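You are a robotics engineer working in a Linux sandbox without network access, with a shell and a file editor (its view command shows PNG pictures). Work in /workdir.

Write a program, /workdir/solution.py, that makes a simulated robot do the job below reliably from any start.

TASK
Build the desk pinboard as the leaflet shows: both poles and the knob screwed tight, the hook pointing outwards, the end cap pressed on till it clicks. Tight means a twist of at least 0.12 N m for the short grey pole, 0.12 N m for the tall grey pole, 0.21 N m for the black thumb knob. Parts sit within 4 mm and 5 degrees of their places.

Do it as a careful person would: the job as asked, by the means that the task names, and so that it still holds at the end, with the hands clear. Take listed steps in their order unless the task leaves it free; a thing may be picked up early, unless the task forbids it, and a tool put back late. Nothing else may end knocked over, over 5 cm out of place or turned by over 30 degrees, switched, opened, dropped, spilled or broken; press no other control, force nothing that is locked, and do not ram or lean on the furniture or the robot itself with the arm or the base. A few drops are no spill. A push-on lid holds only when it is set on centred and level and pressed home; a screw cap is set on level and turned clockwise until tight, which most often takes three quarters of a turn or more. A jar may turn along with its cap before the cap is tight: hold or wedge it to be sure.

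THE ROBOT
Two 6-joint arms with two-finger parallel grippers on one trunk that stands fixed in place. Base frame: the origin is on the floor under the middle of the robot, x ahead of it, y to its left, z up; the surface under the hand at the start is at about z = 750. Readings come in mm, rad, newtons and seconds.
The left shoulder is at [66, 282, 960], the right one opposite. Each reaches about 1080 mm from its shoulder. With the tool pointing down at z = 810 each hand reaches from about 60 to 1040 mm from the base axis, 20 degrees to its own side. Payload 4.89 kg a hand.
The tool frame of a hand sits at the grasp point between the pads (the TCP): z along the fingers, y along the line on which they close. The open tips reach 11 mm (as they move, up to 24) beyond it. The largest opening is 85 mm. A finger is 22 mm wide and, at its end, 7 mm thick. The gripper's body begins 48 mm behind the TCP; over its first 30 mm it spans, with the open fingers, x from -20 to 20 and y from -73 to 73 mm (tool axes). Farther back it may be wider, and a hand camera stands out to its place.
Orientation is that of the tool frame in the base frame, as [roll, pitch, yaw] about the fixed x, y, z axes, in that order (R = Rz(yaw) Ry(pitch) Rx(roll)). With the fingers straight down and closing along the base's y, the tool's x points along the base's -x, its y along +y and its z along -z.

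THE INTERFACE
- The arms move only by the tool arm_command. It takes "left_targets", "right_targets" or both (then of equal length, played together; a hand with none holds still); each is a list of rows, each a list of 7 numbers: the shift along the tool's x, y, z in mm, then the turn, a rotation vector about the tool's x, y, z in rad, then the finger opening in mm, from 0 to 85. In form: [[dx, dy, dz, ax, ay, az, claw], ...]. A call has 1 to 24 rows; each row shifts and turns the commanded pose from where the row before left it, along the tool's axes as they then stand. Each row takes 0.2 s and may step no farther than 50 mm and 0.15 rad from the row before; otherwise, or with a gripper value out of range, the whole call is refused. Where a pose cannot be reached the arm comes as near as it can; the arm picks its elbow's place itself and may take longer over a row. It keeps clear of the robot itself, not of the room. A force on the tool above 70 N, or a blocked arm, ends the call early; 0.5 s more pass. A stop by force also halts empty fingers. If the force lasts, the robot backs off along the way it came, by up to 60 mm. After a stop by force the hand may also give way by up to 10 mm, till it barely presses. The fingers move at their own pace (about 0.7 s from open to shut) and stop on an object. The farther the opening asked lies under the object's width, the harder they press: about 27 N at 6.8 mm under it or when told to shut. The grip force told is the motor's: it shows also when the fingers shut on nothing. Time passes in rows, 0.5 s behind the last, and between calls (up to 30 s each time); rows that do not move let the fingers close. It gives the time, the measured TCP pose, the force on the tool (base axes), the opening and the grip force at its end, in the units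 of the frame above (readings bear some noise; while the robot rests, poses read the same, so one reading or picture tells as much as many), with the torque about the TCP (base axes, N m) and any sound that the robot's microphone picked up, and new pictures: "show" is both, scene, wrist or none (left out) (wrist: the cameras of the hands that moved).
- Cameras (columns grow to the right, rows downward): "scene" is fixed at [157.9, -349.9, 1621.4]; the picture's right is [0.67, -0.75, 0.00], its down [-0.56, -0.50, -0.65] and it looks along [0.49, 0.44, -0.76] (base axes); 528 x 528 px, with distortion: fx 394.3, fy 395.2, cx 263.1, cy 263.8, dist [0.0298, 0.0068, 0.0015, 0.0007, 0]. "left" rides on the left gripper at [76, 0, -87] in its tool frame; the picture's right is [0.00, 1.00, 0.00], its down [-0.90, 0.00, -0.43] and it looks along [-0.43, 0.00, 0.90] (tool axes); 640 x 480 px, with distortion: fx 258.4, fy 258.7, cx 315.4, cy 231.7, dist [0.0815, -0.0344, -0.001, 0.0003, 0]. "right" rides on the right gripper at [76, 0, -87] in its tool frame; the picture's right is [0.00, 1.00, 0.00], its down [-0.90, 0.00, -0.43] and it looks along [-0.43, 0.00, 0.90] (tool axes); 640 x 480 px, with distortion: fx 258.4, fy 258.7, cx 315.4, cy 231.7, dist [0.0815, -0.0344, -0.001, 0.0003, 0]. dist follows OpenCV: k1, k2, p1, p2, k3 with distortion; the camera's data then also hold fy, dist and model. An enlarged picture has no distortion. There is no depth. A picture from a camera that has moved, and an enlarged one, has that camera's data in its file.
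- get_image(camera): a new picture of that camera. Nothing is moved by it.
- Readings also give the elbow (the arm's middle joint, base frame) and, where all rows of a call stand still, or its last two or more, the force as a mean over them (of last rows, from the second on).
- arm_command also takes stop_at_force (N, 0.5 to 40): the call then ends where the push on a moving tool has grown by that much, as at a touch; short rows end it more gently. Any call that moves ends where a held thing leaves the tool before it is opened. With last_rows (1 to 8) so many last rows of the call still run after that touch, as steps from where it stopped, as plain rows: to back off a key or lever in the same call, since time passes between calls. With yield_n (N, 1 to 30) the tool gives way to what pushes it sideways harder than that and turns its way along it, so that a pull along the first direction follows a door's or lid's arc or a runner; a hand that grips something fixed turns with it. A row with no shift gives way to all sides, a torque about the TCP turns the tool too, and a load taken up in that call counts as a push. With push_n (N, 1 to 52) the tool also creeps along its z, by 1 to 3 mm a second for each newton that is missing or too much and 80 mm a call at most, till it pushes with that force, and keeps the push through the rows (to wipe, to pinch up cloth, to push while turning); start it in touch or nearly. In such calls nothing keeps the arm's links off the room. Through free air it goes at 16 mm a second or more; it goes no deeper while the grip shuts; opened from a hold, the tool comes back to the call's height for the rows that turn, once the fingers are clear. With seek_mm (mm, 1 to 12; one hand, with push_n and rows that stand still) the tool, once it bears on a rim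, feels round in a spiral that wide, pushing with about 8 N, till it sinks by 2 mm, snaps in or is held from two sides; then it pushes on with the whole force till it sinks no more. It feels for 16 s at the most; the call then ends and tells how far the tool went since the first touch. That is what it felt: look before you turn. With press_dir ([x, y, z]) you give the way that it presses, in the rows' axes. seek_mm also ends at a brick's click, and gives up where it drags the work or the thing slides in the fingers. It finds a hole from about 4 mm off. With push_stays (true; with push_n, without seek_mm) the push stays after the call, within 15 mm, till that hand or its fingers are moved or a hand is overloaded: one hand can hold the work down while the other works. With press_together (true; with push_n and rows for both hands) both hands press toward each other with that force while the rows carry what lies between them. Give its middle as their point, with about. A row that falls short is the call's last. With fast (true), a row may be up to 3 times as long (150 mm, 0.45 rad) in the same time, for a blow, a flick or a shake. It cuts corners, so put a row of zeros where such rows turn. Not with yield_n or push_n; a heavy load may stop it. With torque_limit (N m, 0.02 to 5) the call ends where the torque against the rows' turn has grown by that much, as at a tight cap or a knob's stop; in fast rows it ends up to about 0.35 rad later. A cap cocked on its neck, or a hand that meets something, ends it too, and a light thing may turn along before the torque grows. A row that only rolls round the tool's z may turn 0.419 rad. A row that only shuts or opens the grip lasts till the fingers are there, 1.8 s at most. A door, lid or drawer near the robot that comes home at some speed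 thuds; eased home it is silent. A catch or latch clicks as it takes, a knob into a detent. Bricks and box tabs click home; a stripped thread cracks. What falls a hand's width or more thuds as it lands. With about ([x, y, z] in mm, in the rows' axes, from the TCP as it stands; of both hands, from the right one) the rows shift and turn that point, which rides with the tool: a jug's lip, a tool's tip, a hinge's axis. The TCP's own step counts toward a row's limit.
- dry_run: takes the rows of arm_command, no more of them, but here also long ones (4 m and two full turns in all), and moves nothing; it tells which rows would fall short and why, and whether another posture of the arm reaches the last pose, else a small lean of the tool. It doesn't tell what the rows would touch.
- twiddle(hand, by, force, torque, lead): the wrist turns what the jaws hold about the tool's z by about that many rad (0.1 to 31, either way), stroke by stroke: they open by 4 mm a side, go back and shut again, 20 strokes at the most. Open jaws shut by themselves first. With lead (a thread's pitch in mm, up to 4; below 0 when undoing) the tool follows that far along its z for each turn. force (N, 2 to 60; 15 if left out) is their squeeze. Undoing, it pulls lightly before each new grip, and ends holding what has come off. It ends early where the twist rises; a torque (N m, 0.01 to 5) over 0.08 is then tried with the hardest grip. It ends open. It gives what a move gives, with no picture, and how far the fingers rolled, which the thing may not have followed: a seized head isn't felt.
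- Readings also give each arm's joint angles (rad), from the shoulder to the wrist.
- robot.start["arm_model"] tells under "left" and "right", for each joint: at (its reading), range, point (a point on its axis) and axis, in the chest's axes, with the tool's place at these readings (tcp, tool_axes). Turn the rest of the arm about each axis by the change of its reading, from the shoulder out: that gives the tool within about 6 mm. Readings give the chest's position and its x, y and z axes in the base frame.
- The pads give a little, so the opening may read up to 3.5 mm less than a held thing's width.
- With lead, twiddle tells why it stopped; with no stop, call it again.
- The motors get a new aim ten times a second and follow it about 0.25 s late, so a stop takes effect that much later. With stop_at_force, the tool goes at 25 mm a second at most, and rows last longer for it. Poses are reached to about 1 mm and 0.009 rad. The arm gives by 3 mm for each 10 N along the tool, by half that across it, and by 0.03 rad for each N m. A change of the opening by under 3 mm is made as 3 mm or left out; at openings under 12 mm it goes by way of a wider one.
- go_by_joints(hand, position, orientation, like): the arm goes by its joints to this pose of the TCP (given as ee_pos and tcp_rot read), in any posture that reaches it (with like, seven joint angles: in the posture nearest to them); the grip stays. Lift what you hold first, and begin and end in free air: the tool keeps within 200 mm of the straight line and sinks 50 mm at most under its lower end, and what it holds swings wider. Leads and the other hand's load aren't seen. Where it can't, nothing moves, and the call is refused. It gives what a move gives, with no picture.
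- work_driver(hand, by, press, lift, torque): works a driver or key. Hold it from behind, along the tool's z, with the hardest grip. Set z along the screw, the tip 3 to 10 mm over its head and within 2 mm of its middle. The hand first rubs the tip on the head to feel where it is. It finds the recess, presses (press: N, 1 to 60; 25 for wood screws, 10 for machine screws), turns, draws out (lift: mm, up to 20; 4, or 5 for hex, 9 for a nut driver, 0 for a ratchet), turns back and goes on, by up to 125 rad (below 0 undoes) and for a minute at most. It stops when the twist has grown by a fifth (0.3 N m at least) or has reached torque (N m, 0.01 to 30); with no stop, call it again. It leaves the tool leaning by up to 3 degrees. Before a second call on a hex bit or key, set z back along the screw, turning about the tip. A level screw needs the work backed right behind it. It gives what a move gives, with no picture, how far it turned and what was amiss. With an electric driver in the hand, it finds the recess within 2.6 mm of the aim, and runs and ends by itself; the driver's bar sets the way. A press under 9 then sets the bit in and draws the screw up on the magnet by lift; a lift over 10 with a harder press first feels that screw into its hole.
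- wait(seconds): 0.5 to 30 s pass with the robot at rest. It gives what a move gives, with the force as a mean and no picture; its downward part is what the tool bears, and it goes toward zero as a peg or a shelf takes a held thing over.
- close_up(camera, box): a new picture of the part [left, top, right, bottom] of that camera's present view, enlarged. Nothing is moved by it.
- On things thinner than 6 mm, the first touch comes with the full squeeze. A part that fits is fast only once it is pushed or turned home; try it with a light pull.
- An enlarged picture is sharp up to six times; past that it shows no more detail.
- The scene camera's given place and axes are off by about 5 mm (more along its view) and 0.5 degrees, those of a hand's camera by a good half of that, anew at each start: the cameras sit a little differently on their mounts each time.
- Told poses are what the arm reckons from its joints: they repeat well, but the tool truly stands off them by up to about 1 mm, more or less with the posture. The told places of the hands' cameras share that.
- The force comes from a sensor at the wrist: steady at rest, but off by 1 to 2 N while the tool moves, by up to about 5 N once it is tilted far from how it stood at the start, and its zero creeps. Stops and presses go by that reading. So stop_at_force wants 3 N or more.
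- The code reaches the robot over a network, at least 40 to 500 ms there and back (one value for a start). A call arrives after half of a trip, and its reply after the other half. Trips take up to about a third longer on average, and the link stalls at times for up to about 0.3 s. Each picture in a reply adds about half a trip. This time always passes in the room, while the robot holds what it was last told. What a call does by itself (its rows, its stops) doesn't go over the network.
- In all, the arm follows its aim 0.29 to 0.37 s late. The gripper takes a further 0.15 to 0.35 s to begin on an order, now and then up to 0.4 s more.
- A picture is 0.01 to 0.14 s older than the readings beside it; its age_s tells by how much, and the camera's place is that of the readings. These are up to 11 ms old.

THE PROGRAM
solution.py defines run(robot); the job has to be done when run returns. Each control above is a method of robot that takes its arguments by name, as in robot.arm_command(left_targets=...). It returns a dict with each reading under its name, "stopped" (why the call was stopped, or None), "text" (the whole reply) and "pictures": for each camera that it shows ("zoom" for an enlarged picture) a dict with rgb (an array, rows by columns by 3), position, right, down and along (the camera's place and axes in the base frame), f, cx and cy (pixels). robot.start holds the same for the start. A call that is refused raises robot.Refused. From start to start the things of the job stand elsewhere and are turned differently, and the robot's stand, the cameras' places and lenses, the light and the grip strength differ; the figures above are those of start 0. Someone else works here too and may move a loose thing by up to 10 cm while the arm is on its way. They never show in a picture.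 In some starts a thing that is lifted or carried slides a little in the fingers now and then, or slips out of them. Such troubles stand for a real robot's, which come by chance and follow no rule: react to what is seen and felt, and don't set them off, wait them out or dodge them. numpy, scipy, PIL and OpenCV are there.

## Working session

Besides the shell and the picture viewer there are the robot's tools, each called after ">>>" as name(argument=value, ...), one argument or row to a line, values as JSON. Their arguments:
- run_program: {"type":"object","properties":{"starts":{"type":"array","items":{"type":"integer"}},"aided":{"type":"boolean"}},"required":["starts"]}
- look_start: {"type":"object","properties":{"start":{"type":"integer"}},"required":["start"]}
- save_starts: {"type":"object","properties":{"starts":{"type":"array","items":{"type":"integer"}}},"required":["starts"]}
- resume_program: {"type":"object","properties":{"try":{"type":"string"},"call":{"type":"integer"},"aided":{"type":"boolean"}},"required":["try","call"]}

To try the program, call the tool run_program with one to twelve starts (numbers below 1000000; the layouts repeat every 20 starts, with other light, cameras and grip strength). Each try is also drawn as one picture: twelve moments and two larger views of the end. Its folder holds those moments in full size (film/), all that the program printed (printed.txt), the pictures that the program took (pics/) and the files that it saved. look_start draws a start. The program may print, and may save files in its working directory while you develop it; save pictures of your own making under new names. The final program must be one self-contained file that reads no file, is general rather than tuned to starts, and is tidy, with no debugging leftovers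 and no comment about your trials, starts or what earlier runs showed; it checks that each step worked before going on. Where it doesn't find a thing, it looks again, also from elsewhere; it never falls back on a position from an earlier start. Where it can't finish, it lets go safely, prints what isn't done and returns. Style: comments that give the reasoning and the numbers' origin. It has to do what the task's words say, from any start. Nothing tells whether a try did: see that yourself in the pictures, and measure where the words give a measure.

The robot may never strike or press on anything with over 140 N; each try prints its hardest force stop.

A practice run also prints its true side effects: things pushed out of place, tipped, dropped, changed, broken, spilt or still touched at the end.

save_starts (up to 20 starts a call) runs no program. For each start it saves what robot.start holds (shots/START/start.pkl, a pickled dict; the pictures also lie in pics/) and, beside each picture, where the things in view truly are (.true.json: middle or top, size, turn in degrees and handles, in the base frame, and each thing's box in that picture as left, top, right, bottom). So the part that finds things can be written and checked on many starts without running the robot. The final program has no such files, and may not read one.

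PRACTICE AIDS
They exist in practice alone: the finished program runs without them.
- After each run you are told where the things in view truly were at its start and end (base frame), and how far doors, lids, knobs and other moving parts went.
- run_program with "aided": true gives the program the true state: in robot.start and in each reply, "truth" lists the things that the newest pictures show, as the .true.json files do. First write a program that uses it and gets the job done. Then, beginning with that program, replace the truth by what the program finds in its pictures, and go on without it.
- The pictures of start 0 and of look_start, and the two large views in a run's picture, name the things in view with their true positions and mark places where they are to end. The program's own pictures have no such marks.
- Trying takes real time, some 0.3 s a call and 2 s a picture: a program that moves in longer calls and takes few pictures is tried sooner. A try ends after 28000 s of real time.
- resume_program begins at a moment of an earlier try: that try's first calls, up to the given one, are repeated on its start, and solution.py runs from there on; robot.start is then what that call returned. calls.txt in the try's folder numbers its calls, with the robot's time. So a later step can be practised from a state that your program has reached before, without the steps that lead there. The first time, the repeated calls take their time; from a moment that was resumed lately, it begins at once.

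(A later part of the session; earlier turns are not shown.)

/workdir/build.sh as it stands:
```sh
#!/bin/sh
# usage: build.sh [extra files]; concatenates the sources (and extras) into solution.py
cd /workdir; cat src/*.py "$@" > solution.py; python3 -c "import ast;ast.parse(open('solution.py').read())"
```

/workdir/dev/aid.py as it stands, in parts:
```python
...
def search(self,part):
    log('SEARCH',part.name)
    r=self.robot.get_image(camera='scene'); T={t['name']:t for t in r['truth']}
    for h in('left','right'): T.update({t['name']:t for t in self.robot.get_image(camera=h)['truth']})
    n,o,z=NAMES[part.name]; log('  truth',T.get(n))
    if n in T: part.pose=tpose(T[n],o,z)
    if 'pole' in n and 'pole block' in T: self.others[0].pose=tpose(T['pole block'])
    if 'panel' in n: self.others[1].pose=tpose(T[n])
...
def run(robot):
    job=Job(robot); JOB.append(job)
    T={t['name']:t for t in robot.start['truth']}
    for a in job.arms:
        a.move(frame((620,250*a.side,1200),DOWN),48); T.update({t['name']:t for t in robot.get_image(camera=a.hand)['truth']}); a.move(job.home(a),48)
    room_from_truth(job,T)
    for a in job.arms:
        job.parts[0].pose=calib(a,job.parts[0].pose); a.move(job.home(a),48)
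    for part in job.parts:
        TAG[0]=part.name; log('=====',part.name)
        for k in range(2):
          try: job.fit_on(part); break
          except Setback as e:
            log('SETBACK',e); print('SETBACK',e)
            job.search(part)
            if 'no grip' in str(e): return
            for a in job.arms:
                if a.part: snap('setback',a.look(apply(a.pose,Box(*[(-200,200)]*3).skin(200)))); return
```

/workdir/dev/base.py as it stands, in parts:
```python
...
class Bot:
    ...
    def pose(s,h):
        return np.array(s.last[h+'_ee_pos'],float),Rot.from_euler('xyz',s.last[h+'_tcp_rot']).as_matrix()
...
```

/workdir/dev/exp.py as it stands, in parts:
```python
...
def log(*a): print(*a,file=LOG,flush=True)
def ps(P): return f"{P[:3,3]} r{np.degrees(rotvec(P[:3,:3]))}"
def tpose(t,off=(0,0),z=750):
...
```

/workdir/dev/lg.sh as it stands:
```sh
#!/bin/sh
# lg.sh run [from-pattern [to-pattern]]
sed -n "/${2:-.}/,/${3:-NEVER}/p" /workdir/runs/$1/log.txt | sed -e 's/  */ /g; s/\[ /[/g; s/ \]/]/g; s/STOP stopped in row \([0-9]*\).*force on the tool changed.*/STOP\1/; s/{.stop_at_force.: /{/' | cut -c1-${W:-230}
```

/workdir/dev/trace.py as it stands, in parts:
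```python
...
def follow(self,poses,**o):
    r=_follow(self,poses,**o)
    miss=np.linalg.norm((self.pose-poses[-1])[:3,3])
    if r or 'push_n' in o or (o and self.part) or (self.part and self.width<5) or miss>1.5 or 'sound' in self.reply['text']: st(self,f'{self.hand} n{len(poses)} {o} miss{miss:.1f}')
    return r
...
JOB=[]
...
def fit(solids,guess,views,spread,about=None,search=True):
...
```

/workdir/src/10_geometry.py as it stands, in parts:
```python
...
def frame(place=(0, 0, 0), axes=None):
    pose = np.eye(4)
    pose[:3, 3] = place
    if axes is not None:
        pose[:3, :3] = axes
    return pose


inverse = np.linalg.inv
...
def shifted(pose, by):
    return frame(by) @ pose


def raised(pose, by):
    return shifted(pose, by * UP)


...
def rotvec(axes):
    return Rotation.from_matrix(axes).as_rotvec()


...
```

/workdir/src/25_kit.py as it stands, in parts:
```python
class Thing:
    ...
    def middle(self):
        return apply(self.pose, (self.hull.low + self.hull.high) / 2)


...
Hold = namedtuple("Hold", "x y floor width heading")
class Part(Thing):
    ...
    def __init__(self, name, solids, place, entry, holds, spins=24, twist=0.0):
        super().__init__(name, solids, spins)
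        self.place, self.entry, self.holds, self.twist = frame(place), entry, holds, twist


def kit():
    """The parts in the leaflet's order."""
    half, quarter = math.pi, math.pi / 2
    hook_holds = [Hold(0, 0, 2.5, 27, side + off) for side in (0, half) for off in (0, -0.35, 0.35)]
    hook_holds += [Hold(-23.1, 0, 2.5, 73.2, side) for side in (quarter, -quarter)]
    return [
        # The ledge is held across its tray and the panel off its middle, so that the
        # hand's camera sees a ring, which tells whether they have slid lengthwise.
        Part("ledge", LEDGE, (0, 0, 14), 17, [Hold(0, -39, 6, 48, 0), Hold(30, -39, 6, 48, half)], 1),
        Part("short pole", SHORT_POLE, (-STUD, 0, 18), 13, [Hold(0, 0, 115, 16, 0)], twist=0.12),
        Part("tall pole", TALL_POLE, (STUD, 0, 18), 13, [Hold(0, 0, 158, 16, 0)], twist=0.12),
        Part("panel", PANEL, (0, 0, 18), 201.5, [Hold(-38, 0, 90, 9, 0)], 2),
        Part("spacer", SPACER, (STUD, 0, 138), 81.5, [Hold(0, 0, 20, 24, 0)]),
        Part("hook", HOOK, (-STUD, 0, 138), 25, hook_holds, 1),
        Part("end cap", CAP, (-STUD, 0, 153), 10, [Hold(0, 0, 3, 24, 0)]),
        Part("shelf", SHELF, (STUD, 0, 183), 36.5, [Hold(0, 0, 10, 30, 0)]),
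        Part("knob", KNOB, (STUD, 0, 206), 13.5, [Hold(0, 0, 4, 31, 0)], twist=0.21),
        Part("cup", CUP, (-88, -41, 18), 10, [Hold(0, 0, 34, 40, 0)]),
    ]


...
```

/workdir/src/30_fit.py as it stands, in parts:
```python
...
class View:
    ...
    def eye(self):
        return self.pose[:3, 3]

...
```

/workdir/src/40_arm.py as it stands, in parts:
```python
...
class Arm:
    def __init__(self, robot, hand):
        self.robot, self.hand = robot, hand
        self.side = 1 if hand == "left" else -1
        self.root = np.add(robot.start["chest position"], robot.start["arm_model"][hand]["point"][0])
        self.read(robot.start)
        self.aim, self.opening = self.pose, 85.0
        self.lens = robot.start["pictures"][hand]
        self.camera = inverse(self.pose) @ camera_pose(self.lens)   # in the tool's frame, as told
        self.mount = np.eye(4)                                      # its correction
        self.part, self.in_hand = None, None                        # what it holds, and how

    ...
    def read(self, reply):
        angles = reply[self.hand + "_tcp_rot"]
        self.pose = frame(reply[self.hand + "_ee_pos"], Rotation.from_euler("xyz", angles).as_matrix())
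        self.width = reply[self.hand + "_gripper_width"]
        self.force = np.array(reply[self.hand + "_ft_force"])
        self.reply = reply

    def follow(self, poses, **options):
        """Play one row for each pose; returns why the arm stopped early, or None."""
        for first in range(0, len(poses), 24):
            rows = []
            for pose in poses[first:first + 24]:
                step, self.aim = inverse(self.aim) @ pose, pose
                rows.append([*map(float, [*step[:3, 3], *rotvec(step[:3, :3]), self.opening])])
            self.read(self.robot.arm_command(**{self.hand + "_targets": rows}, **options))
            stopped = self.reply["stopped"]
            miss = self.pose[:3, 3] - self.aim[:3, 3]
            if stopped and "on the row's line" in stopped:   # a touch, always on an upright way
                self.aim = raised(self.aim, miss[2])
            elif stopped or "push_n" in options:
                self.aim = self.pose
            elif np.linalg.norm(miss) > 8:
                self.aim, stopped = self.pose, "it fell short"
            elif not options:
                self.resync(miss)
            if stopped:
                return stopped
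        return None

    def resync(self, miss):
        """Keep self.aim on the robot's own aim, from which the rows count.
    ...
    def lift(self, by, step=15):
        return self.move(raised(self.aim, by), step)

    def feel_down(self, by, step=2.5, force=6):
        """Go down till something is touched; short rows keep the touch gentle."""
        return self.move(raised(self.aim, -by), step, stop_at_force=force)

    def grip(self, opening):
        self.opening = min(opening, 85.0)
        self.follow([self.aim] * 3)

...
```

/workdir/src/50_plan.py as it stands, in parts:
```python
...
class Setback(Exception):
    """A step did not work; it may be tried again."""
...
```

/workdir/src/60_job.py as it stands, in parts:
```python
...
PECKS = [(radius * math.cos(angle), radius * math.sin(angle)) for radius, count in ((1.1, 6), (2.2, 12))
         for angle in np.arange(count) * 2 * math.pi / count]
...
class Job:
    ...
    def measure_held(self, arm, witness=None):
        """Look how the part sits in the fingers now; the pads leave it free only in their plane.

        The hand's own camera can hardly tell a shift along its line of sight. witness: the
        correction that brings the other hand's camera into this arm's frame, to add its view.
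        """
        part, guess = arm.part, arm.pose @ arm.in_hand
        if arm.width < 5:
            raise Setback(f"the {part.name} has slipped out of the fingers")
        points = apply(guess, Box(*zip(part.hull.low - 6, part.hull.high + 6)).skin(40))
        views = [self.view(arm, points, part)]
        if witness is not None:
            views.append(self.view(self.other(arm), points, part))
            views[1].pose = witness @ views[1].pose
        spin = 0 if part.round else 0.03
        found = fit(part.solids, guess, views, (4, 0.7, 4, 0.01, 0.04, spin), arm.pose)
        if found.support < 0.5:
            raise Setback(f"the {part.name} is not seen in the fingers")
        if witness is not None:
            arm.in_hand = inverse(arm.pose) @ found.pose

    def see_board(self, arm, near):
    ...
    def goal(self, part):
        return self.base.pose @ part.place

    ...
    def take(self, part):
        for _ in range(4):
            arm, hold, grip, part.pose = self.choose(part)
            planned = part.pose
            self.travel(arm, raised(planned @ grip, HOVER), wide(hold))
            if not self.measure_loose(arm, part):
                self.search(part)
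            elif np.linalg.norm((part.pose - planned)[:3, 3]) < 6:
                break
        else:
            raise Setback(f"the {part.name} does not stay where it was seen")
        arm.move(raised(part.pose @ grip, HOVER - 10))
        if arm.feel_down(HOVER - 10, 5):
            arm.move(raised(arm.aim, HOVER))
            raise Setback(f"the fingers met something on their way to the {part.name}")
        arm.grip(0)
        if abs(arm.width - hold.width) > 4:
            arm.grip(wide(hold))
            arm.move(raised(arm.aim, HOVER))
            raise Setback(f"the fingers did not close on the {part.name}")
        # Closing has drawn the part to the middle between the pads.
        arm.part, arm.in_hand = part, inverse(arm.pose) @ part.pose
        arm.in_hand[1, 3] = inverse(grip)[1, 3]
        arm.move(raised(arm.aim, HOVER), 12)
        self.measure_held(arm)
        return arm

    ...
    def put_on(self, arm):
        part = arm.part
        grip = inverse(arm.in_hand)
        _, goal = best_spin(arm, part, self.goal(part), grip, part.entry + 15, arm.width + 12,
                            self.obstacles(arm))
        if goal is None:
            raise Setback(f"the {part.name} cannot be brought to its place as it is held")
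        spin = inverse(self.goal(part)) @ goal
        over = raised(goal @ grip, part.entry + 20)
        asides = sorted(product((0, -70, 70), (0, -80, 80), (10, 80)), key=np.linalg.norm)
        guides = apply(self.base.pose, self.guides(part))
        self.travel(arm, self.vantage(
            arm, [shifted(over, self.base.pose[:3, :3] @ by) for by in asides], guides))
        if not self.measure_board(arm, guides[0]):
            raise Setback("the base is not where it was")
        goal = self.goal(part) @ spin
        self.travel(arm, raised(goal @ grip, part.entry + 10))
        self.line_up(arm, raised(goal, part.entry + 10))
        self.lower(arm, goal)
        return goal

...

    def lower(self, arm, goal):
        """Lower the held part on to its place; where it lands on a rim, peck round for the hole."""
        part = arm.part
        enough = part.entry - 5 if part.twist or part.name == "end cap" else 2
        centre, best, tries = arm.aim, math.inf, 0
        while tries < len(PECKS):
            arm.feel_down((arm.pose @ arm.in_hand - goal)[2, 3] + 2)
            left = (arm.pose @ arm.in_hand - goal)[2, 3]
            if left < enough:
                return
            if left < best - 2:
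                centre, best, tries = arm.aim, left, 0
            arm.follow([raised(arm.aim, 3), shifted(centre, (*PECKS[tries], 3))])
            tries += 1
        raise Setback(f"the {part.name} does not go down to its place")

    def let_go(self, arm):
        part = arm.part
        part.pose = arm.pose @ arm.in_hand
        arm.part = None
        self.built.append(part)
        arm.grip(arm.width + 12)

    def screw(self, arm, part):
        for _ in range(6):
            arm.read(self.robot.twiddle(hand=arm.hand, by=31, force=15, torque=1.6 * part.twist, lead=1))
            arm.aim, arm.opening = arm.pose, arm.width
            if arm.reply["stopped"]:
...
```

```bash
cd /workdir && python3 - <<'EOF'
p='src/60_job.py'; s=open(p).read()
s=s.replace('''        found = fit(part.solids, guess, views, (4, 0.7, 4, 0.01, 0.04, spin), arm.pose)
''','''        squash = np.diag([1, arm.width / 12 if part.name == "panel" else 1, 1, 1])
        found = fit(part.solids, guess @ squash, views, (4, 0.7, 4, 0.01, 0.04, spin), arm.pose)
''').replace('''arm.in_hand = inverse(arm.pose) @ found.pose
''','''arm.in_hand = inverse(arm.pose) @ found.pose @ inverse(squash)
''')
s=s.replace('''            arm.feel_down((arm.pose @ arm.in_hand - goal)[2, 3] + 2)
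            left =''','''            if part.name == "panel":
                for k in range(50):
                    left = (arm.pose @ arm.in_hand - goal)[2, 3]
                    if left < 1 or arm.feel_down(min(left + 2, 5), 2.5, 15):
                        break
            else:
                arm.feel_down((arm.pose @ arm.in_hand - goal)[2, 3] + 2)
            left =''')
s=s.replace("while tries < len(PECKS):","while tries < (len(PECKS) if part.name != 'panel' else 6):")
open(p,'w').write(s)
p='src/25_kit.py'; s=open(p).read()
s=s.replace("Hold(-38, 0, 90, 9, 0)","Hold(-38, 0, 90, 12, 0)")
open(p,'w').write(s)
p='dev/trace.py'; s=open(p).read()
s=s.replace('''def ps(P)''','''def ps(P)''')
open(p,'w').write(s)
p='dev/exp.py'; s=open(p).read()
s=s.replace('rotvec(P[:3,:3])','rotvec(P[:3,:3]/np.linalg.norm(P[:3,:3],axis=0))')
open(p,'w').write(s)
EOF
./build.sh dev/exp.py dev/trace.py dev/aid.py
```

```text
(no output)
```

>>> run_program(
  starts=[9,13,4],
  aided=true,
)

```text
start 9: the program ran to its end; ended at 702 s after 264 calls; force stops 0; side effects: pb panel is still touched; picture: runs/014_start9/film.png
truly, at the start (base frame, mm): pinboard base middle [659.0, 45.0, 765.0], turned -89.0 degrees; pen ledge middle [517.0, 31.0, 760.0], turned -90.0 degrees; pink felt panel middle [817.0, 330.0, 816.0], turned -99.0 degrees; headset hook middle [713.0, 322.0, 761.0], turned -106.0 degrees; purple spacer middle [688.0, -183.0, 772.0], turned 112.0 degrees; small maple shelf middle [556.0, 386.0, 761.0], turned 83.0 degrees; teal pen cup middle [628.0, 499.0, 781.0], turned 46.0 degrees; short grey pole middle [701.0, -290.0, 828.0], turned -93.0 degrees; tall grey pole middle [698.0, -354.0, 857.0], turned -93.0 degrees;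 cream end cap middle [488.0, -193.0, 760.0], turned 104.0 degrees; black thumb knob middle [501.0, -397.0, 760.0], turned 160.0 degrees; pole block middle [700.0, -322.0, 768.0], turned -93.0 degrees; yellow card pack middle [700.0, -485.0, 760.0], turned -6.0 degrees; pinboard leaflet middle [843.0, -152.0, 895.0], turned -91.0 degrees; board wiper middle [560.0, -485.0, 760.0], turned 4.0 degrees; panel rest middle [817.0, 330.0, 764.0], turned -99.0 degrees
truly, at the end (base frame, mm): pinboard base middle [659.0, 45.0, 765.0], turned -89.0 degrees; pen ledge middle [656.0, 45.0, 774.0], turned -88.0 degrees; pink felt panel middle [685.0, 55.0, 996.0], turned 91.0 degrees; headset hook middle [713.0, 322.0, 761.0], turned -106.0 degrees; purple spacer middle [688.0, -183.0, 772.0], turned 112.0 degrees; small maple shelf middle [556.0, 386.0, 761.0], turned 83.0 degrees; teal pen cup middle [628.0, 499.0, 781.0], turned 46.0 degrees; short grey pole middle [679.0, 180.0, 840.0], turned -108.0 degrees; tall grey pole middle [685.0, -90.0, 869.0], turned -79.0 degrees; cream end cap middle [488.0, -193.0, 760.0], turned 104.0 degrees; black thumb knob middle [501.0, -397.0, 760.0], turned 160.0 degrees; pinboard leaflet middle [843.0, -152.0, 895.0], turned -91.0 degrees; panel rest middle [817.0, 330.0, 764.0], turned -99.0 degrees
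truly, parts that move: brown kit box lid flap turns from 90 (shut) to 0 (open) degrees: 0 at the start, 0 to 0 on the way, 0 at the end
SETBACK the panel does not go down to its place

start 13: the program ran to its end; ended at 492 s after 191 calls; force stops 2, the hardest at 70 N; side effects: pb panel is still touched; picture: runs/014_start13/film.png
truly, at the start (base frame, mm): pinboard base middle [699.0, 68.0, 765.0], turned -89.0 degrees; pen ledge middle [576.0, 46.0, 760.0], turned -89.0 degrees; pink felt panel middle [860.0, 411.0, 816.0], turned -94.0 degrees; headset hook middle [723.0, 588.0, 761.0], turned -176.0 degrees; purple spacer middle [666.0, -357.0, 772.0], turned -180.0 degrees; small maple shelf middle [698.0, 368.0, 761.0], turned 77.0 degrees; teal pen cup middle [783.0, 503.0, 781.0], turned -134.0 degrees; short grey pole middle [618.0, -188.0, 828.0], turned -61.0 degrees; tall grey pole middle [649.0, -244.0, 857.0], turned -61.0 degrees; cream end cap middle [591.0, -333.0, 760.0], turned 90.0 degrees; black thumb knob middle [764.0, -156.0, 760.0], turned 0.0 degrees; pole block middle [633.0, -216.0, 768.0], turned -61.0 degrees; board wiper middle [610.0, -435.0, 760.0], turned 4.0 degrees; yellow card pack middle [750.0, -435.0, 760.0], turned -6.0 degrees; pinboard leaflet middle [887.0, 34.0, 895.0], turned -88.0 degrees
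truly, at the end (base frame, mm): pinboard base middle [700.0, 68.0, 765.0], turned -89.0 degrees; pen ledge middle [697.0, 69.0, 774.0], turned -89.0 degrees; pink felt panel middle [723.0, 76.0, 994.0], turned 90.0 degrees; headset hook middle [723.0, 588.0, 761.0], turned -176.0 degrees; purple spacer middle [666.0, -357.0, 772.0], turned -180.0 degrees; small maple shelf middle [698.0, 368.0, 761.0], turned 77.0 degrees; teal pen cup middle [783.0, 503.0, 781.0], turned -134.0 degrees; short grey pole middle [720.0, 203.0, 840.0], turned -51.0 degrees; tall grey pole middle [725.0, -66.0, 869.0], turned -59.0 degrees; cream end cap middle [591.0, -333.0, 760.0], turned 90.0 degrees; black thumb knob middle [764.0, -156.0, 760.0], turned 0.0 degrees; pinboard leaflet middle [887.0, 34.0, 895.0], turned -88.0 degrees; panel rest middle [860.0, 411.0, 764.0], turned -94.0 degrees; pole block middle [633.0, -216.0, 768.0], turned -61.0 degrees
truly, parts that move: brown kit box lid flap turns from 90 (shut) to 0 (open) degrees: 0 at the start, 0 to 0 on the way, 0 at the end
SETBACK the panel does not go down to its place

start 4: the program ran to its end; ended at 126 s after 68 calls; force stops 0; side effects: none; picture: runs/014_start4/film.png
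truly, at the start (base frame, mm): pinboard base middle [766.0, 142.0, 765.0], turned -87.0 degrees; pen ledge middle [623.0, 181.0, 760.0], turned 96.0 degrees; pink felt panel middle [932.0, 429.0, 816.0], turned -96.0 degrees; headset hook middle [668.0, 553.0, 761.0], turned 7.0 degrees; purple spacer middle [636.0, -39.0, 772.0], turned -50.0 degrees; small maple shelf middle [671.0, 423.0, 761.0], turned -81.0 degrees; teal pen cup middle [787.0, 543.0, 781.0], turned 108.0 degrees; short grey pole middle [789.0, -104.0, 828.0], turned -75.0 degrees; tall grey pole middle [806.0, -166.0, 857.0], turned -75.0 degrees; cream end cap middle [708.0, -155.0, 760.0], turned 85.0 degrees; black thumb knob middle [727.0, -274.0, 760.0], turned 68.0 degrees; panel rest middle [932.0, 429.0, 764.0], turned -96.0 degrees; pinboard leaflet middle [947.0, 42.0, 895.0], turned -94.0 degrees; board wiper middle [660.0, -385.0, 760.0], turned 4.0 degrees; pole block middle [798.0, -135.0, 768.0], turned -75.0 degrees
truly, at the end (base frame, mm): pinboard base middle [766.0, 142.0, 765.0], turned -87.0 degrees; pen ledge middle [764.0, 142.0, 774.0], turned -87.0 degrees; pink felt panel middle [932.0, 429.0, 816.0], turned -96.0 degrees; headset hook middle [668.0, 553.0, 761.0], turned 7.0 degrees; purple spacer middle [636.0, -39.0, 772.0], turned -50.0 degrees; small maple shelf middle [671.0, 423.0, 761.0], turned -81.0 degrees; teal pen cup middle [787.0, 543.0, 781.0], turned 108.0 degrees; short grey pole middle [789.0, -105.0, 828.0], turned -75.0 degrees; tall grey pole middle [806.0, -166.0, 857.0], turned -75.0 degrees; cream end cap middle [708.0, -155.0, 760.0], turned 85.0 degrees; black thumb knob middle [727.0, -274.0, 760.0], turned 68.0 degrees; pole block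 middle [798.0, -135.0, 768.0], turned -75.0 degrees; pinboard leaflet middle [947.0, 42.0, 895.0], turned -94.0 degrees; yellow card pack middle [800.0, -385.0, 760.0], turned -6.0 degrees; board wiper middle [660.0, -385.0, 760.0], turned 4.0 degrees; brown kit box lid flap middle [740.0, -482.0, 751.0], turned to 0.0 degrees (shut 90.0, open 0.0)
truly, parts that move: brown kit box lid flap turns from 90 (shut) to 0 (open) degrees: 0 at the start, 0 to 0 on the way, 0 at the end
SETBACK the short pole has slipped out of the fingers
```

```bash
cd /workdir && W=190 dev/lg.sh 014_start13 "= panel" | head -42; echo -----;  W=200 dev/lg.sh 014_start4 "= short" | head -30; W=190 dev/lg.sh 014_start9 "= panel" | head -24
```

```text
===== panel
 choose panel: left Hold(x=-38, y=0, floor=90, width=12, heading=0) lean 0 roll -1.39 (0.2s)
 fit v28 panel_loose [860.71 411.18 756.01] r[-0.02 0.23 86.15] sup 0.78 n93 shift [0.71 0.18 0.01] r[-0.15 0.14 0.15]
 [shut] t383 p[858. 374. 871.] F[0.1 0.7 0.8] T[-0.15 -0.02 0.07] w9.3 
 fit v29 panel_held [859.08 411. 809.58] r[0.16 0.51 87.22] sup 0.71 n76 shift [-0.26 -0.13 0.89] r[-0.34 -0.03 -1.13]
 fit v30 panel_see_board [723.05 69.32 750.07] r[0. 0. -88.5] sup 0.67 n475 shift [0.59 1.88 0.3] r[0. 0. 0.25]
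 fit v32 panel_see_board [721.42 67.38 748.84] r[0. 0. -88.75] sup 0.76 n834 shift [-1.63 -1.94 -1.23] r[0. 0. -0.24]
 fit v34 panel_held [723.58 69.04 980.12] r[-0.12 -0.64 -88.57] sup 0.87 n493 shift [0.49 0.05 -0.07] r[-0.37 -0.37 -0.04]
 fit v36 panel_held [722.99 69.96 979.21] r[0.01 -0.03 -88.59] sup 0.87 n492 shift [-0.03 0.15 0.3] r[-0.11 -0.04 0.08]
 [left n3 {15} miss0.5] t403 p[721.6 107.1 1089.8] F[-0.4 0.7 -0.9] T[-0.04 -0.03 0.03] w9.3 rel [-0.64 0.15 206.64] r[0.03 -0.01 -0.09] 
 [left n3 {15} miss0.8] t404 p[721. 106.7 1085.3] F[-0.6 1.1 -1.3] T[-0.1 -0.07 0.03] w9.3 rel [-0.25 -0.46 202.14] r[0.03 -0.01 -0.09] 
 [left n3 {15} miss0.4] t405 p[721.4 106.7 1080.] F[0.1 0.4 -1.1] T[0. 0.03 0.04] w9.3 rel [-0.24 -0.06 196.84] r[0.03 -0.01 -0.09] 
 [left n3 {15} miss0.4] t407 p[721.2 106.7 1075.] F[0. 0.2 -1.] T[0.04 0.02 0.02] w9.3 rel [-0.25 -0.26 191.84] r[0.03 -0.01 -0.09] 
 [left n3 {15} miss0.5] t408 p[721.2 106.7 1070.1] F[0.1 0.4 -1.] T[0. 0.01 0.05] w9.3 rel [-0.25 -0.26 186.94] r[0.03 -0.01 -0.09] 
 [left n3 {15} miss1.5] t409 p[721.6 107. 1066.1] F[-0.3 2.7 2.1] T[-0.62 -0.04 0.02] w8.7 rel [0.72 0.3 183.35] r[0.08 -0.64 -0.03] 
 [left n3 {15} miss3.3] t411 p[721.8 108. 1062.6] F[0. 4.8 3.3] T[-0.37 -0.07 0.11] w8.7 rel [0.31 0.56 180.05] r[0.14 -0.93 -0.14] 
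 [left n3 {15} miss3.1] t412 p[721.6 107.3 1057.7] F[-0.8 4.1 4.6] T[-0.61 -0.05 0.01] w9.3 rel [1.23 0.34 175.23] r[0.14 -1.04 -0.14] 
 [left n3 {15} miss5.0] t413 p[721.5 109.1 1054.] F[-0.7 7.9 6.8] T[-0.66 -0.07 0.01] w8.7 rel [-0.57 0.4 171.53] r[0.19 -1.04 -0.14] 
 [left n3 {15} miss6.3] t415 p[721.8 110.8 1049.3] F[-1.2 11.8 8.2] T[-0.53 -0.07 -0.03] w8.7 rel [-2.95 0.67 166.59] r[0.14 -0.7 -0.09] 
 [left n3 {15} miss7.3] t416 p[722.3 112.4 1044.] F[-1. 15.9 8.5] T[-0.4 -0.01 -0.01] w8.4 rel [-4.88 1.21 161.18] r[0.14 -0.53 -0.09] 
 [left n3 {15} miss10.6] t417 p[721.7 112.5 1043.5] F[-1. 13.4 15.8] T[0.08 0.04 -0.11] w8.7 rel [-5.8 1.21 160.42] r[0.44 -0.13 -0.09] 
 [left n2 {} miss2.9] t418 p[722.7 112.3 1043.6] F[-1.5 15.8 10.1] T[-0.36 0.02 -0.09] w8.4 rel [-6.04 1.54 160.37] r[0.14 0.1 -0.2] 
 [left n3 {15} miss4.9] t420 p[722.7 112.3 1043.5] F[-1.7 14.3 19.6] T[-0.44 0.06 -0.2] w8.7 rel [-6.15 1.91 160.23] r[0.32 0.16 -0.2] 
 [left n3 {15} miss9.9] t421 p[723. 112.1 1043.5] F[-2.4 14.7 30.1] T[0.31 0.23 -0.06] w8.7 rel [-6.17 2.36 160.16] r[0.44 0.27 -0.32] 
 [left n2 {} miss3.4] t422 p[721.9 112.4 1043.3] F[-0.2 11.5 23.2] T[0.55 -0.06 -0.22] w8.7 rel [-6.5 1.91 159.97] r[0.72 0.27 -0.21] 
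 [left n3 {15} miss4.9] t424 p[721.7 112.5 1043.2] F[-1.3 10.1 31.3] T[0.46 0.05 -0.17] w8.7 rel [-6.14 1.98 160.02] r[0.84 0.04 -0.15] 
 [left n3 {15} miss9.9] t425 p[721.8 112.6 1043.2] F[-1.6 10.8 40.6] T[0.37 0.16 -0.21] w8.7 rel [-6.24 2.08 160.02] r[0.84 0.04 -0.15] 
 [left n2 {} miss3.4] t426 p[721.8 112.7 1043.2] F[0.1 8.1 34.7] T[0.53 -0.11 -0.28] w8.7 rel [-6.34 2.09 160.02] r[0.84 0.04 -0.15] 
 [left n3 {15} miss4.9] t427 p[721.8 112.8 1043.1] F[-0.8 10.3 44.4] T[0.46 0.1 -0.27] w8.7 rel [-6.32 2.09 159.96] r[0.84 -0.01 -0.15] 
 [left n3 {15} miss6.3] t429 p[722.6 112.5 1039.4] F[-0.6 0.6 1.7] T[0.02 -0.04 0.02] w8.7 rel [-5.54 3.87 156.43] r[1.35 -0.25 -0.21] STOP stopped in row 3 (left hand): the force on the too
 [left n3 {15} miss4.2] t431 p[723.4 112.6 1040.2] F[-2.9 2.8 5.6] T[0.12 0.07 -0.05] w9.3 rel [-5.61 4.14 157.22] r[1.12 -0.25 -0.32] ['stops so far: 1, the hardest at 70 N']
 [left n3 {15} miss9.2] t433 p[723.4 112.5 1040.2] F[-3.8 3. 15.] T[0.08 0.18 -0.04] w9.3 rel [-5.51 4.14 157.22] r[1.12 -0.25 -0.32] ['stops so far: 1, the hardest at 70 N']
 [left n2 {} miss2.4] t434 p[722.9 112.6 1040.2] F[-3.6 -1.1 12.1] T[0.58 0.2 -0.07] w9.3 rel [-5.62 4.22 157.24] r[1.41 -0.25 -0.33] ['stops so far: 1, the hardest at 70 N']
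 [left n3 {15} miss4.8] t435 p[722.6 113. 1040.] F[-3.8 -0.6 20.5] T[0.24 0.15 -0.17] w9.3 rel [-6.03 4.46 157.05] r[1.64 -0.25 -0.21] ['stops so far: 1, the hardest at 70 N']
 [left n3 {15} miss9.8] t436 p[722.5 113.1 1040.] F[-4.4 0. 30.1] T[0.27 0.22 -0.17] w8.7 rel [-6.13 4.59 157.06] r[1.75 -0.25 -0.21] ['stops so far: 1, the hardest at 70 N']
 [left n2 {} miss2.5] t438 p[722.8 113.1 1040.] F[-3.5 -0.3 25.9] T[0.18 0.09 0.01] w8.7 rel [-6.13 4.66 157.05] r[1.64 -0.25 -0.21] ['stops so far: 1, the hardest at 70 N']
 [left n3 {15} miss4.5] t439 p[723.2 113.8 1039.4] F[-3.5 1.6 34.] T[0.22 0.08 -0.17] w8.4 rel [-6.56 5.46 156.55] r[1.92 -0.37 -0.5] ['stops so far: 1, the hardest at 70 N']
 [left n3 {15} miss7.3] t440 p[724.4 115. 1036.9] F[-2.7 4.2 39.5] T[-0.03 0.04 -0.25] w8.4 rel [-7.16 6.35 154.23] r[1.75 -0.65 -0.49] ['stops so far: 1, the hardest at 70 N']
 [left n3 {15} miss11.0] t442 p[724.5 115.1 1035.7] F[-1.6 6.2 45.6] T[0.07 0.07 -0.26] w8.4 rel [-7.26 6.83 153.04] r[1.92 -0.65 -0.44] ['stops so far: 1, the hardest at 70 N']
 [left n2 {} miss3.3] t443 p[724.1 115.6 1035.8] F[-6.3 6.6 42.8] T[0.73 0.73 -0.42] w8.4 rel [-8. 4.42 153.01] r[1.01 -0.54 -0.72] ['stops so far: 1, the hardest at 70 N']
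 [left n3 {15} miss2.8] t444 p[723. 116. 1033.3] F[-8.3 6.8 49.1] T[0.63 0.72 -0.21] w8.7 rel [-8.68 2.72 150.41] r[0.61 -0.42 -0.43] ['stops so far: 1, the hardest at 70 N']
 [left n3 {15} miss4.7] t445 p[723.8 115.8 1030.5] F[-6.2 6. 49.3] T[0.03 0.61 -0.41] w8.7 rel [-8.22 3.78 147.7] r[0.83 -0.53 -0.72] ['stops so far: 1, the hardest at 70 N']
-----
===== short pole
 choose short pole: left Hold(x=0, y=0, floor=115, width=16, heading=0) lean 10 roll 0.05 (0.3s)
 fit v14 shortpole_loose [788.88 -104.75 756.15] r[-0.02 0.15 -30.] sup 0.79 n319 shift [-0.12 -0.75 0.15] r[0.02 0.14 0.]
 [shut] t122 p[787.1 -103.6 897.5] F[0.2 -0.2 -0.2] T[-0.01 0. 0.02] w15.6 
 [left n6 {} miss4.7] t123 p[786.9 -103.5 947.5] F[0.5 0.2 -0.6] T[-0.04 0.07 -0.02] w0.0 rel [382.11 -14.54 38.08] r[-0.12 0.09 56.84] STOP stopped in row 5 (left hand): the held thing left the tool;
SETBACK the short pole has slipped out of the fingers
SEARCH short pole
 truth {'name': 'short grey pole', 'centre': [789.0, -105.0, 828.0], 'size': [16.0, 16.0, 145.0], 'yaw': -75.0, 'tilt': 0, 'foot_top_z': [756.0, 901.0]}
===== panel
 choose panel: left Hold(x=-38, y=0, floor=90, width=12, heading=0) lean 0 roll -1.41 (0.3s)
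 [right n13 {} miss2.2] t428 p[398.5 -368.5 1199.4] F[-0.5 0.9 0.5] T[-0.16 -0.09 -0.01] w49.9 
 fit v32 panel_loose [816.9 331.37 756.02] r[-0.16 0.01 81.] sup 0.78 n93 shift [-0.1 1.37 0.02] r[-0.11 -0.09 -0.]
 [shut] t443 p[811. 293.8 870.4] F[0.1 0.3 0.1] T[-0.06 -0.07 -0.02] w9.1 
 fit v33 panel_held [817.62 330.98 810.34] r[-0.31 0. 80.04] sup 0.79 n52 shift [-0.23 0.1 0.22] r[0.11 -0.03 0.96]
 fit v34 panel_see_board [681.35 46.1 750.9] r[0. 0. -88.78] sup 0.74 n334 shift [-0.3 0.22 -0.04] r[0. 0. -0.17]
 fit v36 panel_see_board [680.51 45.03 750.] r[0. 0. -88.64] sup 0.81 n739 shift [-0.84 -1.07 -0.9] r[0. 0. 0.14]
 fit v38 panel_held [680.46 47.87 979.81] r[0.25 -0.01 -89.36] sup 0.91 n334 shift [1.19 -0.19 -0.41] r[-0.28 -0.18 0.52]
 fit v40 panel_held [681.6 47.05 980.33] r[0.35 -0.01 -88.96] sup 0.91 n334 shift [-0.45 -0.16 -0.06] r[-0.07 0.01 0.12]
 [left n3 {15} miss0.5] t469 p[679.8 83.2 1089.6] F[0.4 0.8 -1.7] T[-0.04 0.06 0.01] w9.1 rel [-0.06 -0.55 206.73] r[0.24 0.21 -0.19] 
 [left n3 {15} miss0.4] t471 p[680.1 83.4 1084.7] F[0.3 0.9 -1.7] T[-0.06 0.05 0.02] w9.1 rel [-0.26 -0.25 201.83] r[0.24 0.21 -0.19] 
 [left n3 {15} miss0.7] t472 p[680. 83.3 1080.] F[0.7 1. -2.] T[-0.08 0.09 0.02] w9.1 rel [-0.16 -0.35 197.13] r[0.24 0.21 -0.19] 
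 [left n3 {15} miss0.2] t474 p[680.3 83.3 1074.5] F[-0.1 0.8 -2.1] T[-0.03 -0.02 0.01] w9.1 rel [-0.15 -0.05 191.63] r[0.24 0.21 -0.19] 
 [left n3 {15} miss0.6] t476 p[680.4 83.5 1069.9] F[0.3 0.8 -1.6] T[-0.09 0.01 0.04] w9.1 rel [-0.12 0.05 187.1] r[0.24 0.1 -0.19] 
 [left n3 {15} miss1.0] t478 p[680.3 83.5 1065.4] F[0.9 1. -0.4] T[-0.18 -0.02 0.12] w8.9 rel [0.79 0.18 182.91] r[0.36 -0.36 -0.18] 
 [left n3 {15} miss2.3] t479 p[680.8 84.3 1061.3] F[0.1 4.8 3.4] T[-0.66 0.07 -0.03] w8.9 rel [0. 0.04 178.81] r[-0.06 -0.36 0.04] 
 [left n3 {15} miss2.7] t481 p[680.6 84.3 1056.9] F[-0.1 4. 3.3] T[-0.57 0.01 0.] w9.1 rel [0.68 -0.31 174.64] r[-0.05 -0.7 -0.19] 
 [left n3 {15} miss3.6] t483 p[680.2 85.5 1052.2] F[0.1 7.3 4.] T[-0.44 -0.07 0.09] w8.9 rel [-0.99 -0.35 169.78] r[0.06 -0.47 -0.01] 
 [left n3 {15} miss5.0] t484 p[680.5 86.6 1048.] F[-0.3 12.1 6.4] T[-0.34 0. 0.02] w8.4 rel [-2.53 0.01 165.43] r[0.06 -0.24 0.04] 
 [left n3 {15} miss6.1] t486 p[681.1 88. 1043.] F[-0.2 15.4 7.6] T[-0.34 0. 0.04] w8.4 rel [-4.6 0.37 160.2] r[-0.06 0.1 -0.01] 
 [left n3 {15} miss9.8] t488 p[680.9 87.9 1043.] F[-0.8 13.6 18.1] T[0.22 0.11 0.02] w8.4 rel [-5.19 0.61 159.98] r[0.18 0.44 -0.07] 
 [left n2 {} miss3.1] t490 p[681.5 87.8 1042.9] F[-1.6 15.6 13.4] T[-0.36 0.13 -0.06] w8.9 rel [-5.31 0.73 159.81] r[-0.06 0.56 -0.07] 
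 [left n3 {15} miss4.9] t491 p[681.5 87.8 1042.8] F[-1.8 13.6 21.2] T[0.26 0.11 -0.01] w8.4 rel [-5.42 0.99 159.67] r[0.11 0.62 -0.19] 
```

```bash
cd /workdir && for r in 013_start9 013_start13 013_start4 014_start9 014_start13; do echo $r $(dev/lg.sh $r "= ledge" "= panel" | grep -E "STOP|=====" | sed -E 's/.*rel \[([^]]*)\].*/(\1)/; s/=====//' | grep -v screwed| tr '\n' ' '); done
python3 - <<'EOF'
p='src/60_job.py'; s=open(p).read()
a=s.index('    def lower('); b=s.index('    def let_go')
s=s[:a]+'''    def lower(self, arm, goal):
        """Lower the held part on to its place; where it lands on a rim, rub round for the hole."""
        part = arm.part

        def height():
            return (arm.aim @ arm.in_hand - goal)[2, 3]

        def bears():
            """In the panel's rings a touch shows as a torque, 0.135 N m for each newton."""
            force, torque = arm.weigh() - free
            return force[2] > 2.5 or np.linalg.norm(torque[:2]) > 0.25

        free = arm.weigh()
        for rim in part.rims:
            if arm.feel_down(height() - rim - 1):
                raise Setback(f"the {part.name} has met something on its way down")
            while height() > rim - 4:
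                arm.follow([raised(arm.aim, -1)])
                for radius in (1.5, 2.5, 3.5, None):
                    if not bears():
                        break
                    if radius is None:
                        raise Setback(f"the {part.name} does not find its way over the rim")
                    arm.rub(radius)
        arm.feel_down(height() + 2)

'''+s[b:]
s=s.replace('''        self.measure_held(arm)
        return arm''','''        if arm.width < 5:
            raise Setback(f"the {part.name} has slipped out of the fingers")
        return arm''')
open(p,'w').write(s)
p='src/40_arm.py'; s=open(p).read()
s=s.replace('''    def grip(self, opening):''','''    def weigh(self):
        """The mean force and torque on the tool while it rests."""
        self.read(self.robot.wait(seconds=0.5))
        return np.array([self.force, self.reply[self.hand + "_ft_torque"]])

    def rub(self, radius):
        """Move in a level spiral of four turns, and back to its middle."""
        shares = np.arange(1, 46) / 45
        spiral = radius * shares * np.exp(8j * math.pi * shares)
        self.follow([shifted(self.aim, (spot.real, spot.imag, 0)) for spot in spiral] + [self.aim] * 3)

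    def grip(self, opening):''')
s=s.replace('''            elif not options:
                self.resync(miss)''','''            elif not options and len(rows) > 1 and not self.touching:
                self.resync(miss)''')
s=s.replace('''        self.part, self.in_hand = None, None ''','''        self.touching = False
        self.part, self.in_hand = None, None ''')
open(p,'w').write(s)
p='src/60_job.py'; s=open(p).read()
s=s.replace('''        self.lower(arm, goal)
''','''        arm.touching = True
        self.lower(arm, goal)
        arm.touching = False
''')
open(p,'w').write(s)
p='src/25_kit.py'; s=open(p).read()
s=s.replace("Hold(-38, 0, 90, 12, 0)","Hold(0, 0, 90, 12, 0)")
s=s.replace('''        self.place, self.entry, self.holds, self.twist = frame(place), entry, holds, twist
''','''        self.place, self.entry, self.holds, self.twist = frame(place), entry, holds, twist
        self.rims = {"panel": (184.5, 142, 82.5, 40), "spacer": (64.5,), "hook": (22,), "end cap": (), "shelf": (19.5,)}.get(name, (entry,))
''')
open(p,'w').write(s)
p='dev/trace.py'; s=open(p).read()
s=s.replace("(o and self.part) or ","").replace("or miss>1.5","or miss>3.5")
s+='''
_weigh=Arm.weigh
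def weigh(self):
    r=_weigh(self); P=inverse(JOB[0].goal(self.part))@self.pose@self.in_hand if self.part else np.eye(4)
    log(f"    w {P[:3,3]} F{r[0]} T{r[1]}"); return r
Arm.weigh=weigh
_rub=Arm.rub
def rub(self,r): log('    rub',r); _rub(self,r)
Arm.rub=rub
'''
open(p,'w').write(s)
p='dev/aid.py'; s=open(p).read()
s=s.replace('''            job.search(part)
''','''            for a in job.arms:
                a.touching=False
                if a.part and a.width<5: a.part=None; a.grip(60); a.lift(60)
            job.search(part)
''')
open(p,'w').write(s)
EOF
./build.sh dev/exp.py dev/trace.py dev/aid.py
```

```text
013_start9 ledge (0.55 0.64 0.49) short pole (-0.15 0.27 4.58) tall pole (1.02 0.52 4.49) panel
013_start13 ledge (-0.07 0.64 0.09) short pole (0.15 1.5 4.08) tall pole (0.3 -1.08 6.43) panel
013_start4 ledge (0.21 0.18 0.37) short pole (-0.19 0.97 2.68) tall pole (0.17 -0.01 5.34) panel
014_start9 ledge short pole (-0.65 0.27 4.44) tall pole (0.13 1.17 4.46) panel
014_start13 ledge (-0.32 -0.08 0.35) short pole (1.21 0.5 3.09) tall pole (-0.02 -1.4 6.19) panel
```

>>> run_program(
  starts=[9,13,5],
  aided=true,
)

```text
start 9: the program ran to its end; ended at 591 s after 181 calls; force stops 0; side effects: pb panel is still touched; picture: runs/015_start9/film.png
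truly, at the start (base frame, mm): pinboard base middle [659.0, 45.0, 765.0], turned -89.0 degrees; pen ledge middle [517.0, 31.0, 760.0], turned -90.0 degrees; pink felt panel middle [817.0, 330.0, 816.0], turned -99.0 degrees; headset hook middle [713.0, 322.0, 761.0], turned -106.0 degrees; purple spacer middle [688.0, -183.0, 772.0], turned 112.0 degrees; small maple shelf middle [556.0, 386.0, 761.0], turned 83.0 degrees; teal pen cup middle [628.0, 499.0, 781.0], turned 46.0 degrees; short grey pole middle [701.0, -290.0, 828.0], turned -93.0 degrees; tall grey pole middle [698.0, -354.0, 857.0], turned -93.0 degrees; cream end cap middle [488.0, -193.0, 760.0], turned 104.0 degrees; black thumb knob middle [501.0, -397.0, 760.0], turned 160.0 degrees; pole block middle [700.0, -322.0, 768.0], turned -93.0 degrees; yellow card pack middle [700.0, -485.0, 760.0], turned -6.0 degrees; pinboard leaflet middle [843.0, -152.0, 895.0], turned -91.0 degrees; board wiper middle [560.0, -485.0, 760.0], turned 4.0 degrees; panel rest middle [817.0, 330.0, 764.0], turned -99.0 degrees
truly, at the end (base frame, mm): pinboard base middle [659.0, 45.0, 765.0], turned -88.0 degrees; pen ledge middle [656.0, 45.0, 774.0], turned -89.0 degrees; pink felt panel middle [682.0, 43.0, 1008.0], turned 91.0 degrees; headset hook middle [713.0, 322.0, 761.0], turned -106.0 degrees; purple spacer middle [688.0, -183.0, 772.0], turned 112.0 degrees; small maple shelf middle [556.0, 386.0, 761.0], turned 83.0 degrees; teal pen cup middle [628.0, 499.0, 781.0], turned 46.0 degrees; short grey pole middle [678.0, 180.0, 840.0], turned -107.0 degrees; tall grey pole middle [685.0, -89.0, 869.0], turned -84.0 degrees; cream end cap middle [488.0, -193.0, 760.0], turned 104.0 degrees; black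 thumb knob middle [501.0, -397.0, 760.0], turned 160.0 degrees; pinboard leaflet middle [843.0, -152.0, 895.0], turned -91.0 degrees; panel rest middle [817.0, 330.0, 764.0], turned -99.0 degrees
truly, parts that move: brown kit box lid flap turns from 90 (shut) to 0 (open) degrees: 0 at the start, 0 to 0 on the way, 0 at the end
SETBACK the panel has met something on its way down

start 13: the program ran to its end; ended at 478 s after 175 calls; force stops 0; side effects: pb panel is still touched; picture: runs/015_start13/film.png
truly, at the start (base frame, mm): pinboard base middle [699.0, 68.0, 765.0], turned -89.0 degrees; pen ledge middle [576.0, 46.0, 760.0], turned -89.0 degrees; pink felt panel middle [860.0, 411.0, 816.0], turned -94.0 degrees; headset hook middle [723.0, 588.0, 761.0], turned -176.0 degrees; purple spacer middle [666.0, -357.0, 772.0], turned -180.0 degrees; small maple shelf middle [698.0, 368.0, 761.0], turned 77.0 degrees; teal pen cup middle [783.0, 503.0, 781.0], turned -134.0 degrees; short grey pole middle [618.0, -188.0, 828.0], turned -61.0 degrees; tall grey pole middle [649.0, -244.0, 857.0], turned -61.0 degrees; cream end cap middle [591.0, -333.0, 760.0], turned 90.0 degrees; black thumb knob middle [764.0, -156.0, 760.0], turned 0.0 degrees; pole block middle [633.0, -216.0, 768.0], turned -61.0 degrees; board wiper middle [610.0, -435.0, 760.0], turned 4.0 degrees; yellow card pack middle [750.0, -435.0, 760.0], turned -6.0 degrees; pinboard leaflet middle [887.0, 34.0, 895.0], turned -88.0 degrees
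truly, at the end (base frame, mm): pinboard base middle [699.0, 68.0, 765.0], turned -89.0 degrees; pen ledge middle [697.0, 68.0, 774.0], turned -89.0 degrees; pink felt panel middle [721.0, 67.0, 1009.0], turned 91.0 degrees; headset hook middle [723.0, 588.0, 761.0], turned -176.0 degrees; purple spacer middle [666.0, -357.0, 772.0], turned -180.0 degrees; small maple shelf middle [698.0, 368.0, 761.0], turned 77.0 degrees; teal pen cup middle [783.0, 503.0, 781.0], turned -134.0 degrees; short grey pole middle [720.0, 203.0, 840.0], turned -43.0 degrees; tall grey pole middle [725.0, -67.0, 869.0], turned -55.0 degrees; cream end cap middle [591.0, -333.0, 760.0], turned 90.0 degrees; black thumb knob middle [764.0, -156.0, 760.0], turned 0.0 degrees; pinboard leaflet middle [887.0, 34.0, 895.0], turned -88.0 degrees; pole block middle [633.0, -216.0, 768.0], turned -61.0 degrees
truly, parts that move: brown kit box lid flap turns from 90 (shut) to 0 (open) degrees: 0 at the start, 0 to 0 on the way, 0 at the end
SETBACK the panel has met something on its way down

start 5: the program ran to its end; ended at 521 s after 173 calls; force stops 0; side effects: pb panel is still touched; picture: runs/015_start5/film.png
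truly, at the start (base frame, mm): pinboard base middle [648.0, 74.0, 765.0], turned -90.0 degrees; pen ledge middle [529.0, 60.0, 760.0], turned -87.0 degrees; pink felt panel middle [828.0, 332.0, 816.0], turned -95.0 degrees; headset hook middle [690.0, 345.0, 761.0], turned -104.0 degrees; purple spacer middle [737.0, -130.0, 772.0], turned 174.0 degrees; small maple shelf middle [537.0, 348.0, 761.0], turned -10.0 degrees; teal pen cup middle [550.0, 510.0, 781.0], turned 102.0 degrees; short grey pole middle [679.0, -260.0, 828.0], turned -77.0 degrees; tall grey pole middle [693.0, -323.0, 857.0], turned -77.0 degrees; cream end cap middle [550.0, -348.0, 760.0], turned -154.0 degrees; black thumb knob middle [570.0, -160.0, 760.0], turned -142.0 degrees; pole block middle [686.0, -291.0, 768.0], turned -77.0 degrees; panel rest middle [828.0, 332.0, 764.0], turned -95.0 degrees; pinboard leaflet middle [845.0, -133.0, 895.0], turned -91.0 degrees; board wiper middle [560.0, -485.0, 760.0], turned 4.0 degrees; yellow card pack middle [700.0, -485.0, 760.0], turned -6.0 degrees
truly, at the end (base frame, mm): pinboard base middle [648.0, 74.0, 765.0], turned -90.0 degrees; pen ledge middle [645.0, 75.0, 774.0], turned -90.0 degrees; pink felt panel middle [671.0, 73.0, 1006.0], turned 90.0 degrees; headset hook middle [690.0, 345.0, 761.0], turned -104.0 degrees; purple spacer middle [737.0, -130.0, 772.0], turned 174.0 degrees; small maple shelf middle [537.0, 348.0, 761.0], turned -10.0 degrees; teal pen cup middle [550.0, 510.0, 781.0], turned 102.0 degrees; short grey pole middle [670.0, 210.0, 840.0], turned -17.0 degrees; tall grey pole middle [672.0, -60.0, 869.0], turned -71.0 degrees; cream end cap middle [550.0, -348.0, 760.0], turned -154.0 degrees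; black thumb knob middle [570.0, -160.0, 760.0], turned -142.0 degrees; pinboard leaflet middle [845.0, -133.0, 895.0], turned -91.0 degrees; panel rest middle [828.0, 332.0, 764.0], turned -95.0 degrees
truly, parts that move: brown kit box lid flap turns from 90 (shut) to 0 (open) degrees: 0 at the start, 0 to 0 on the way, 0 at the end
SETBACK the panel has met something on its way down
```

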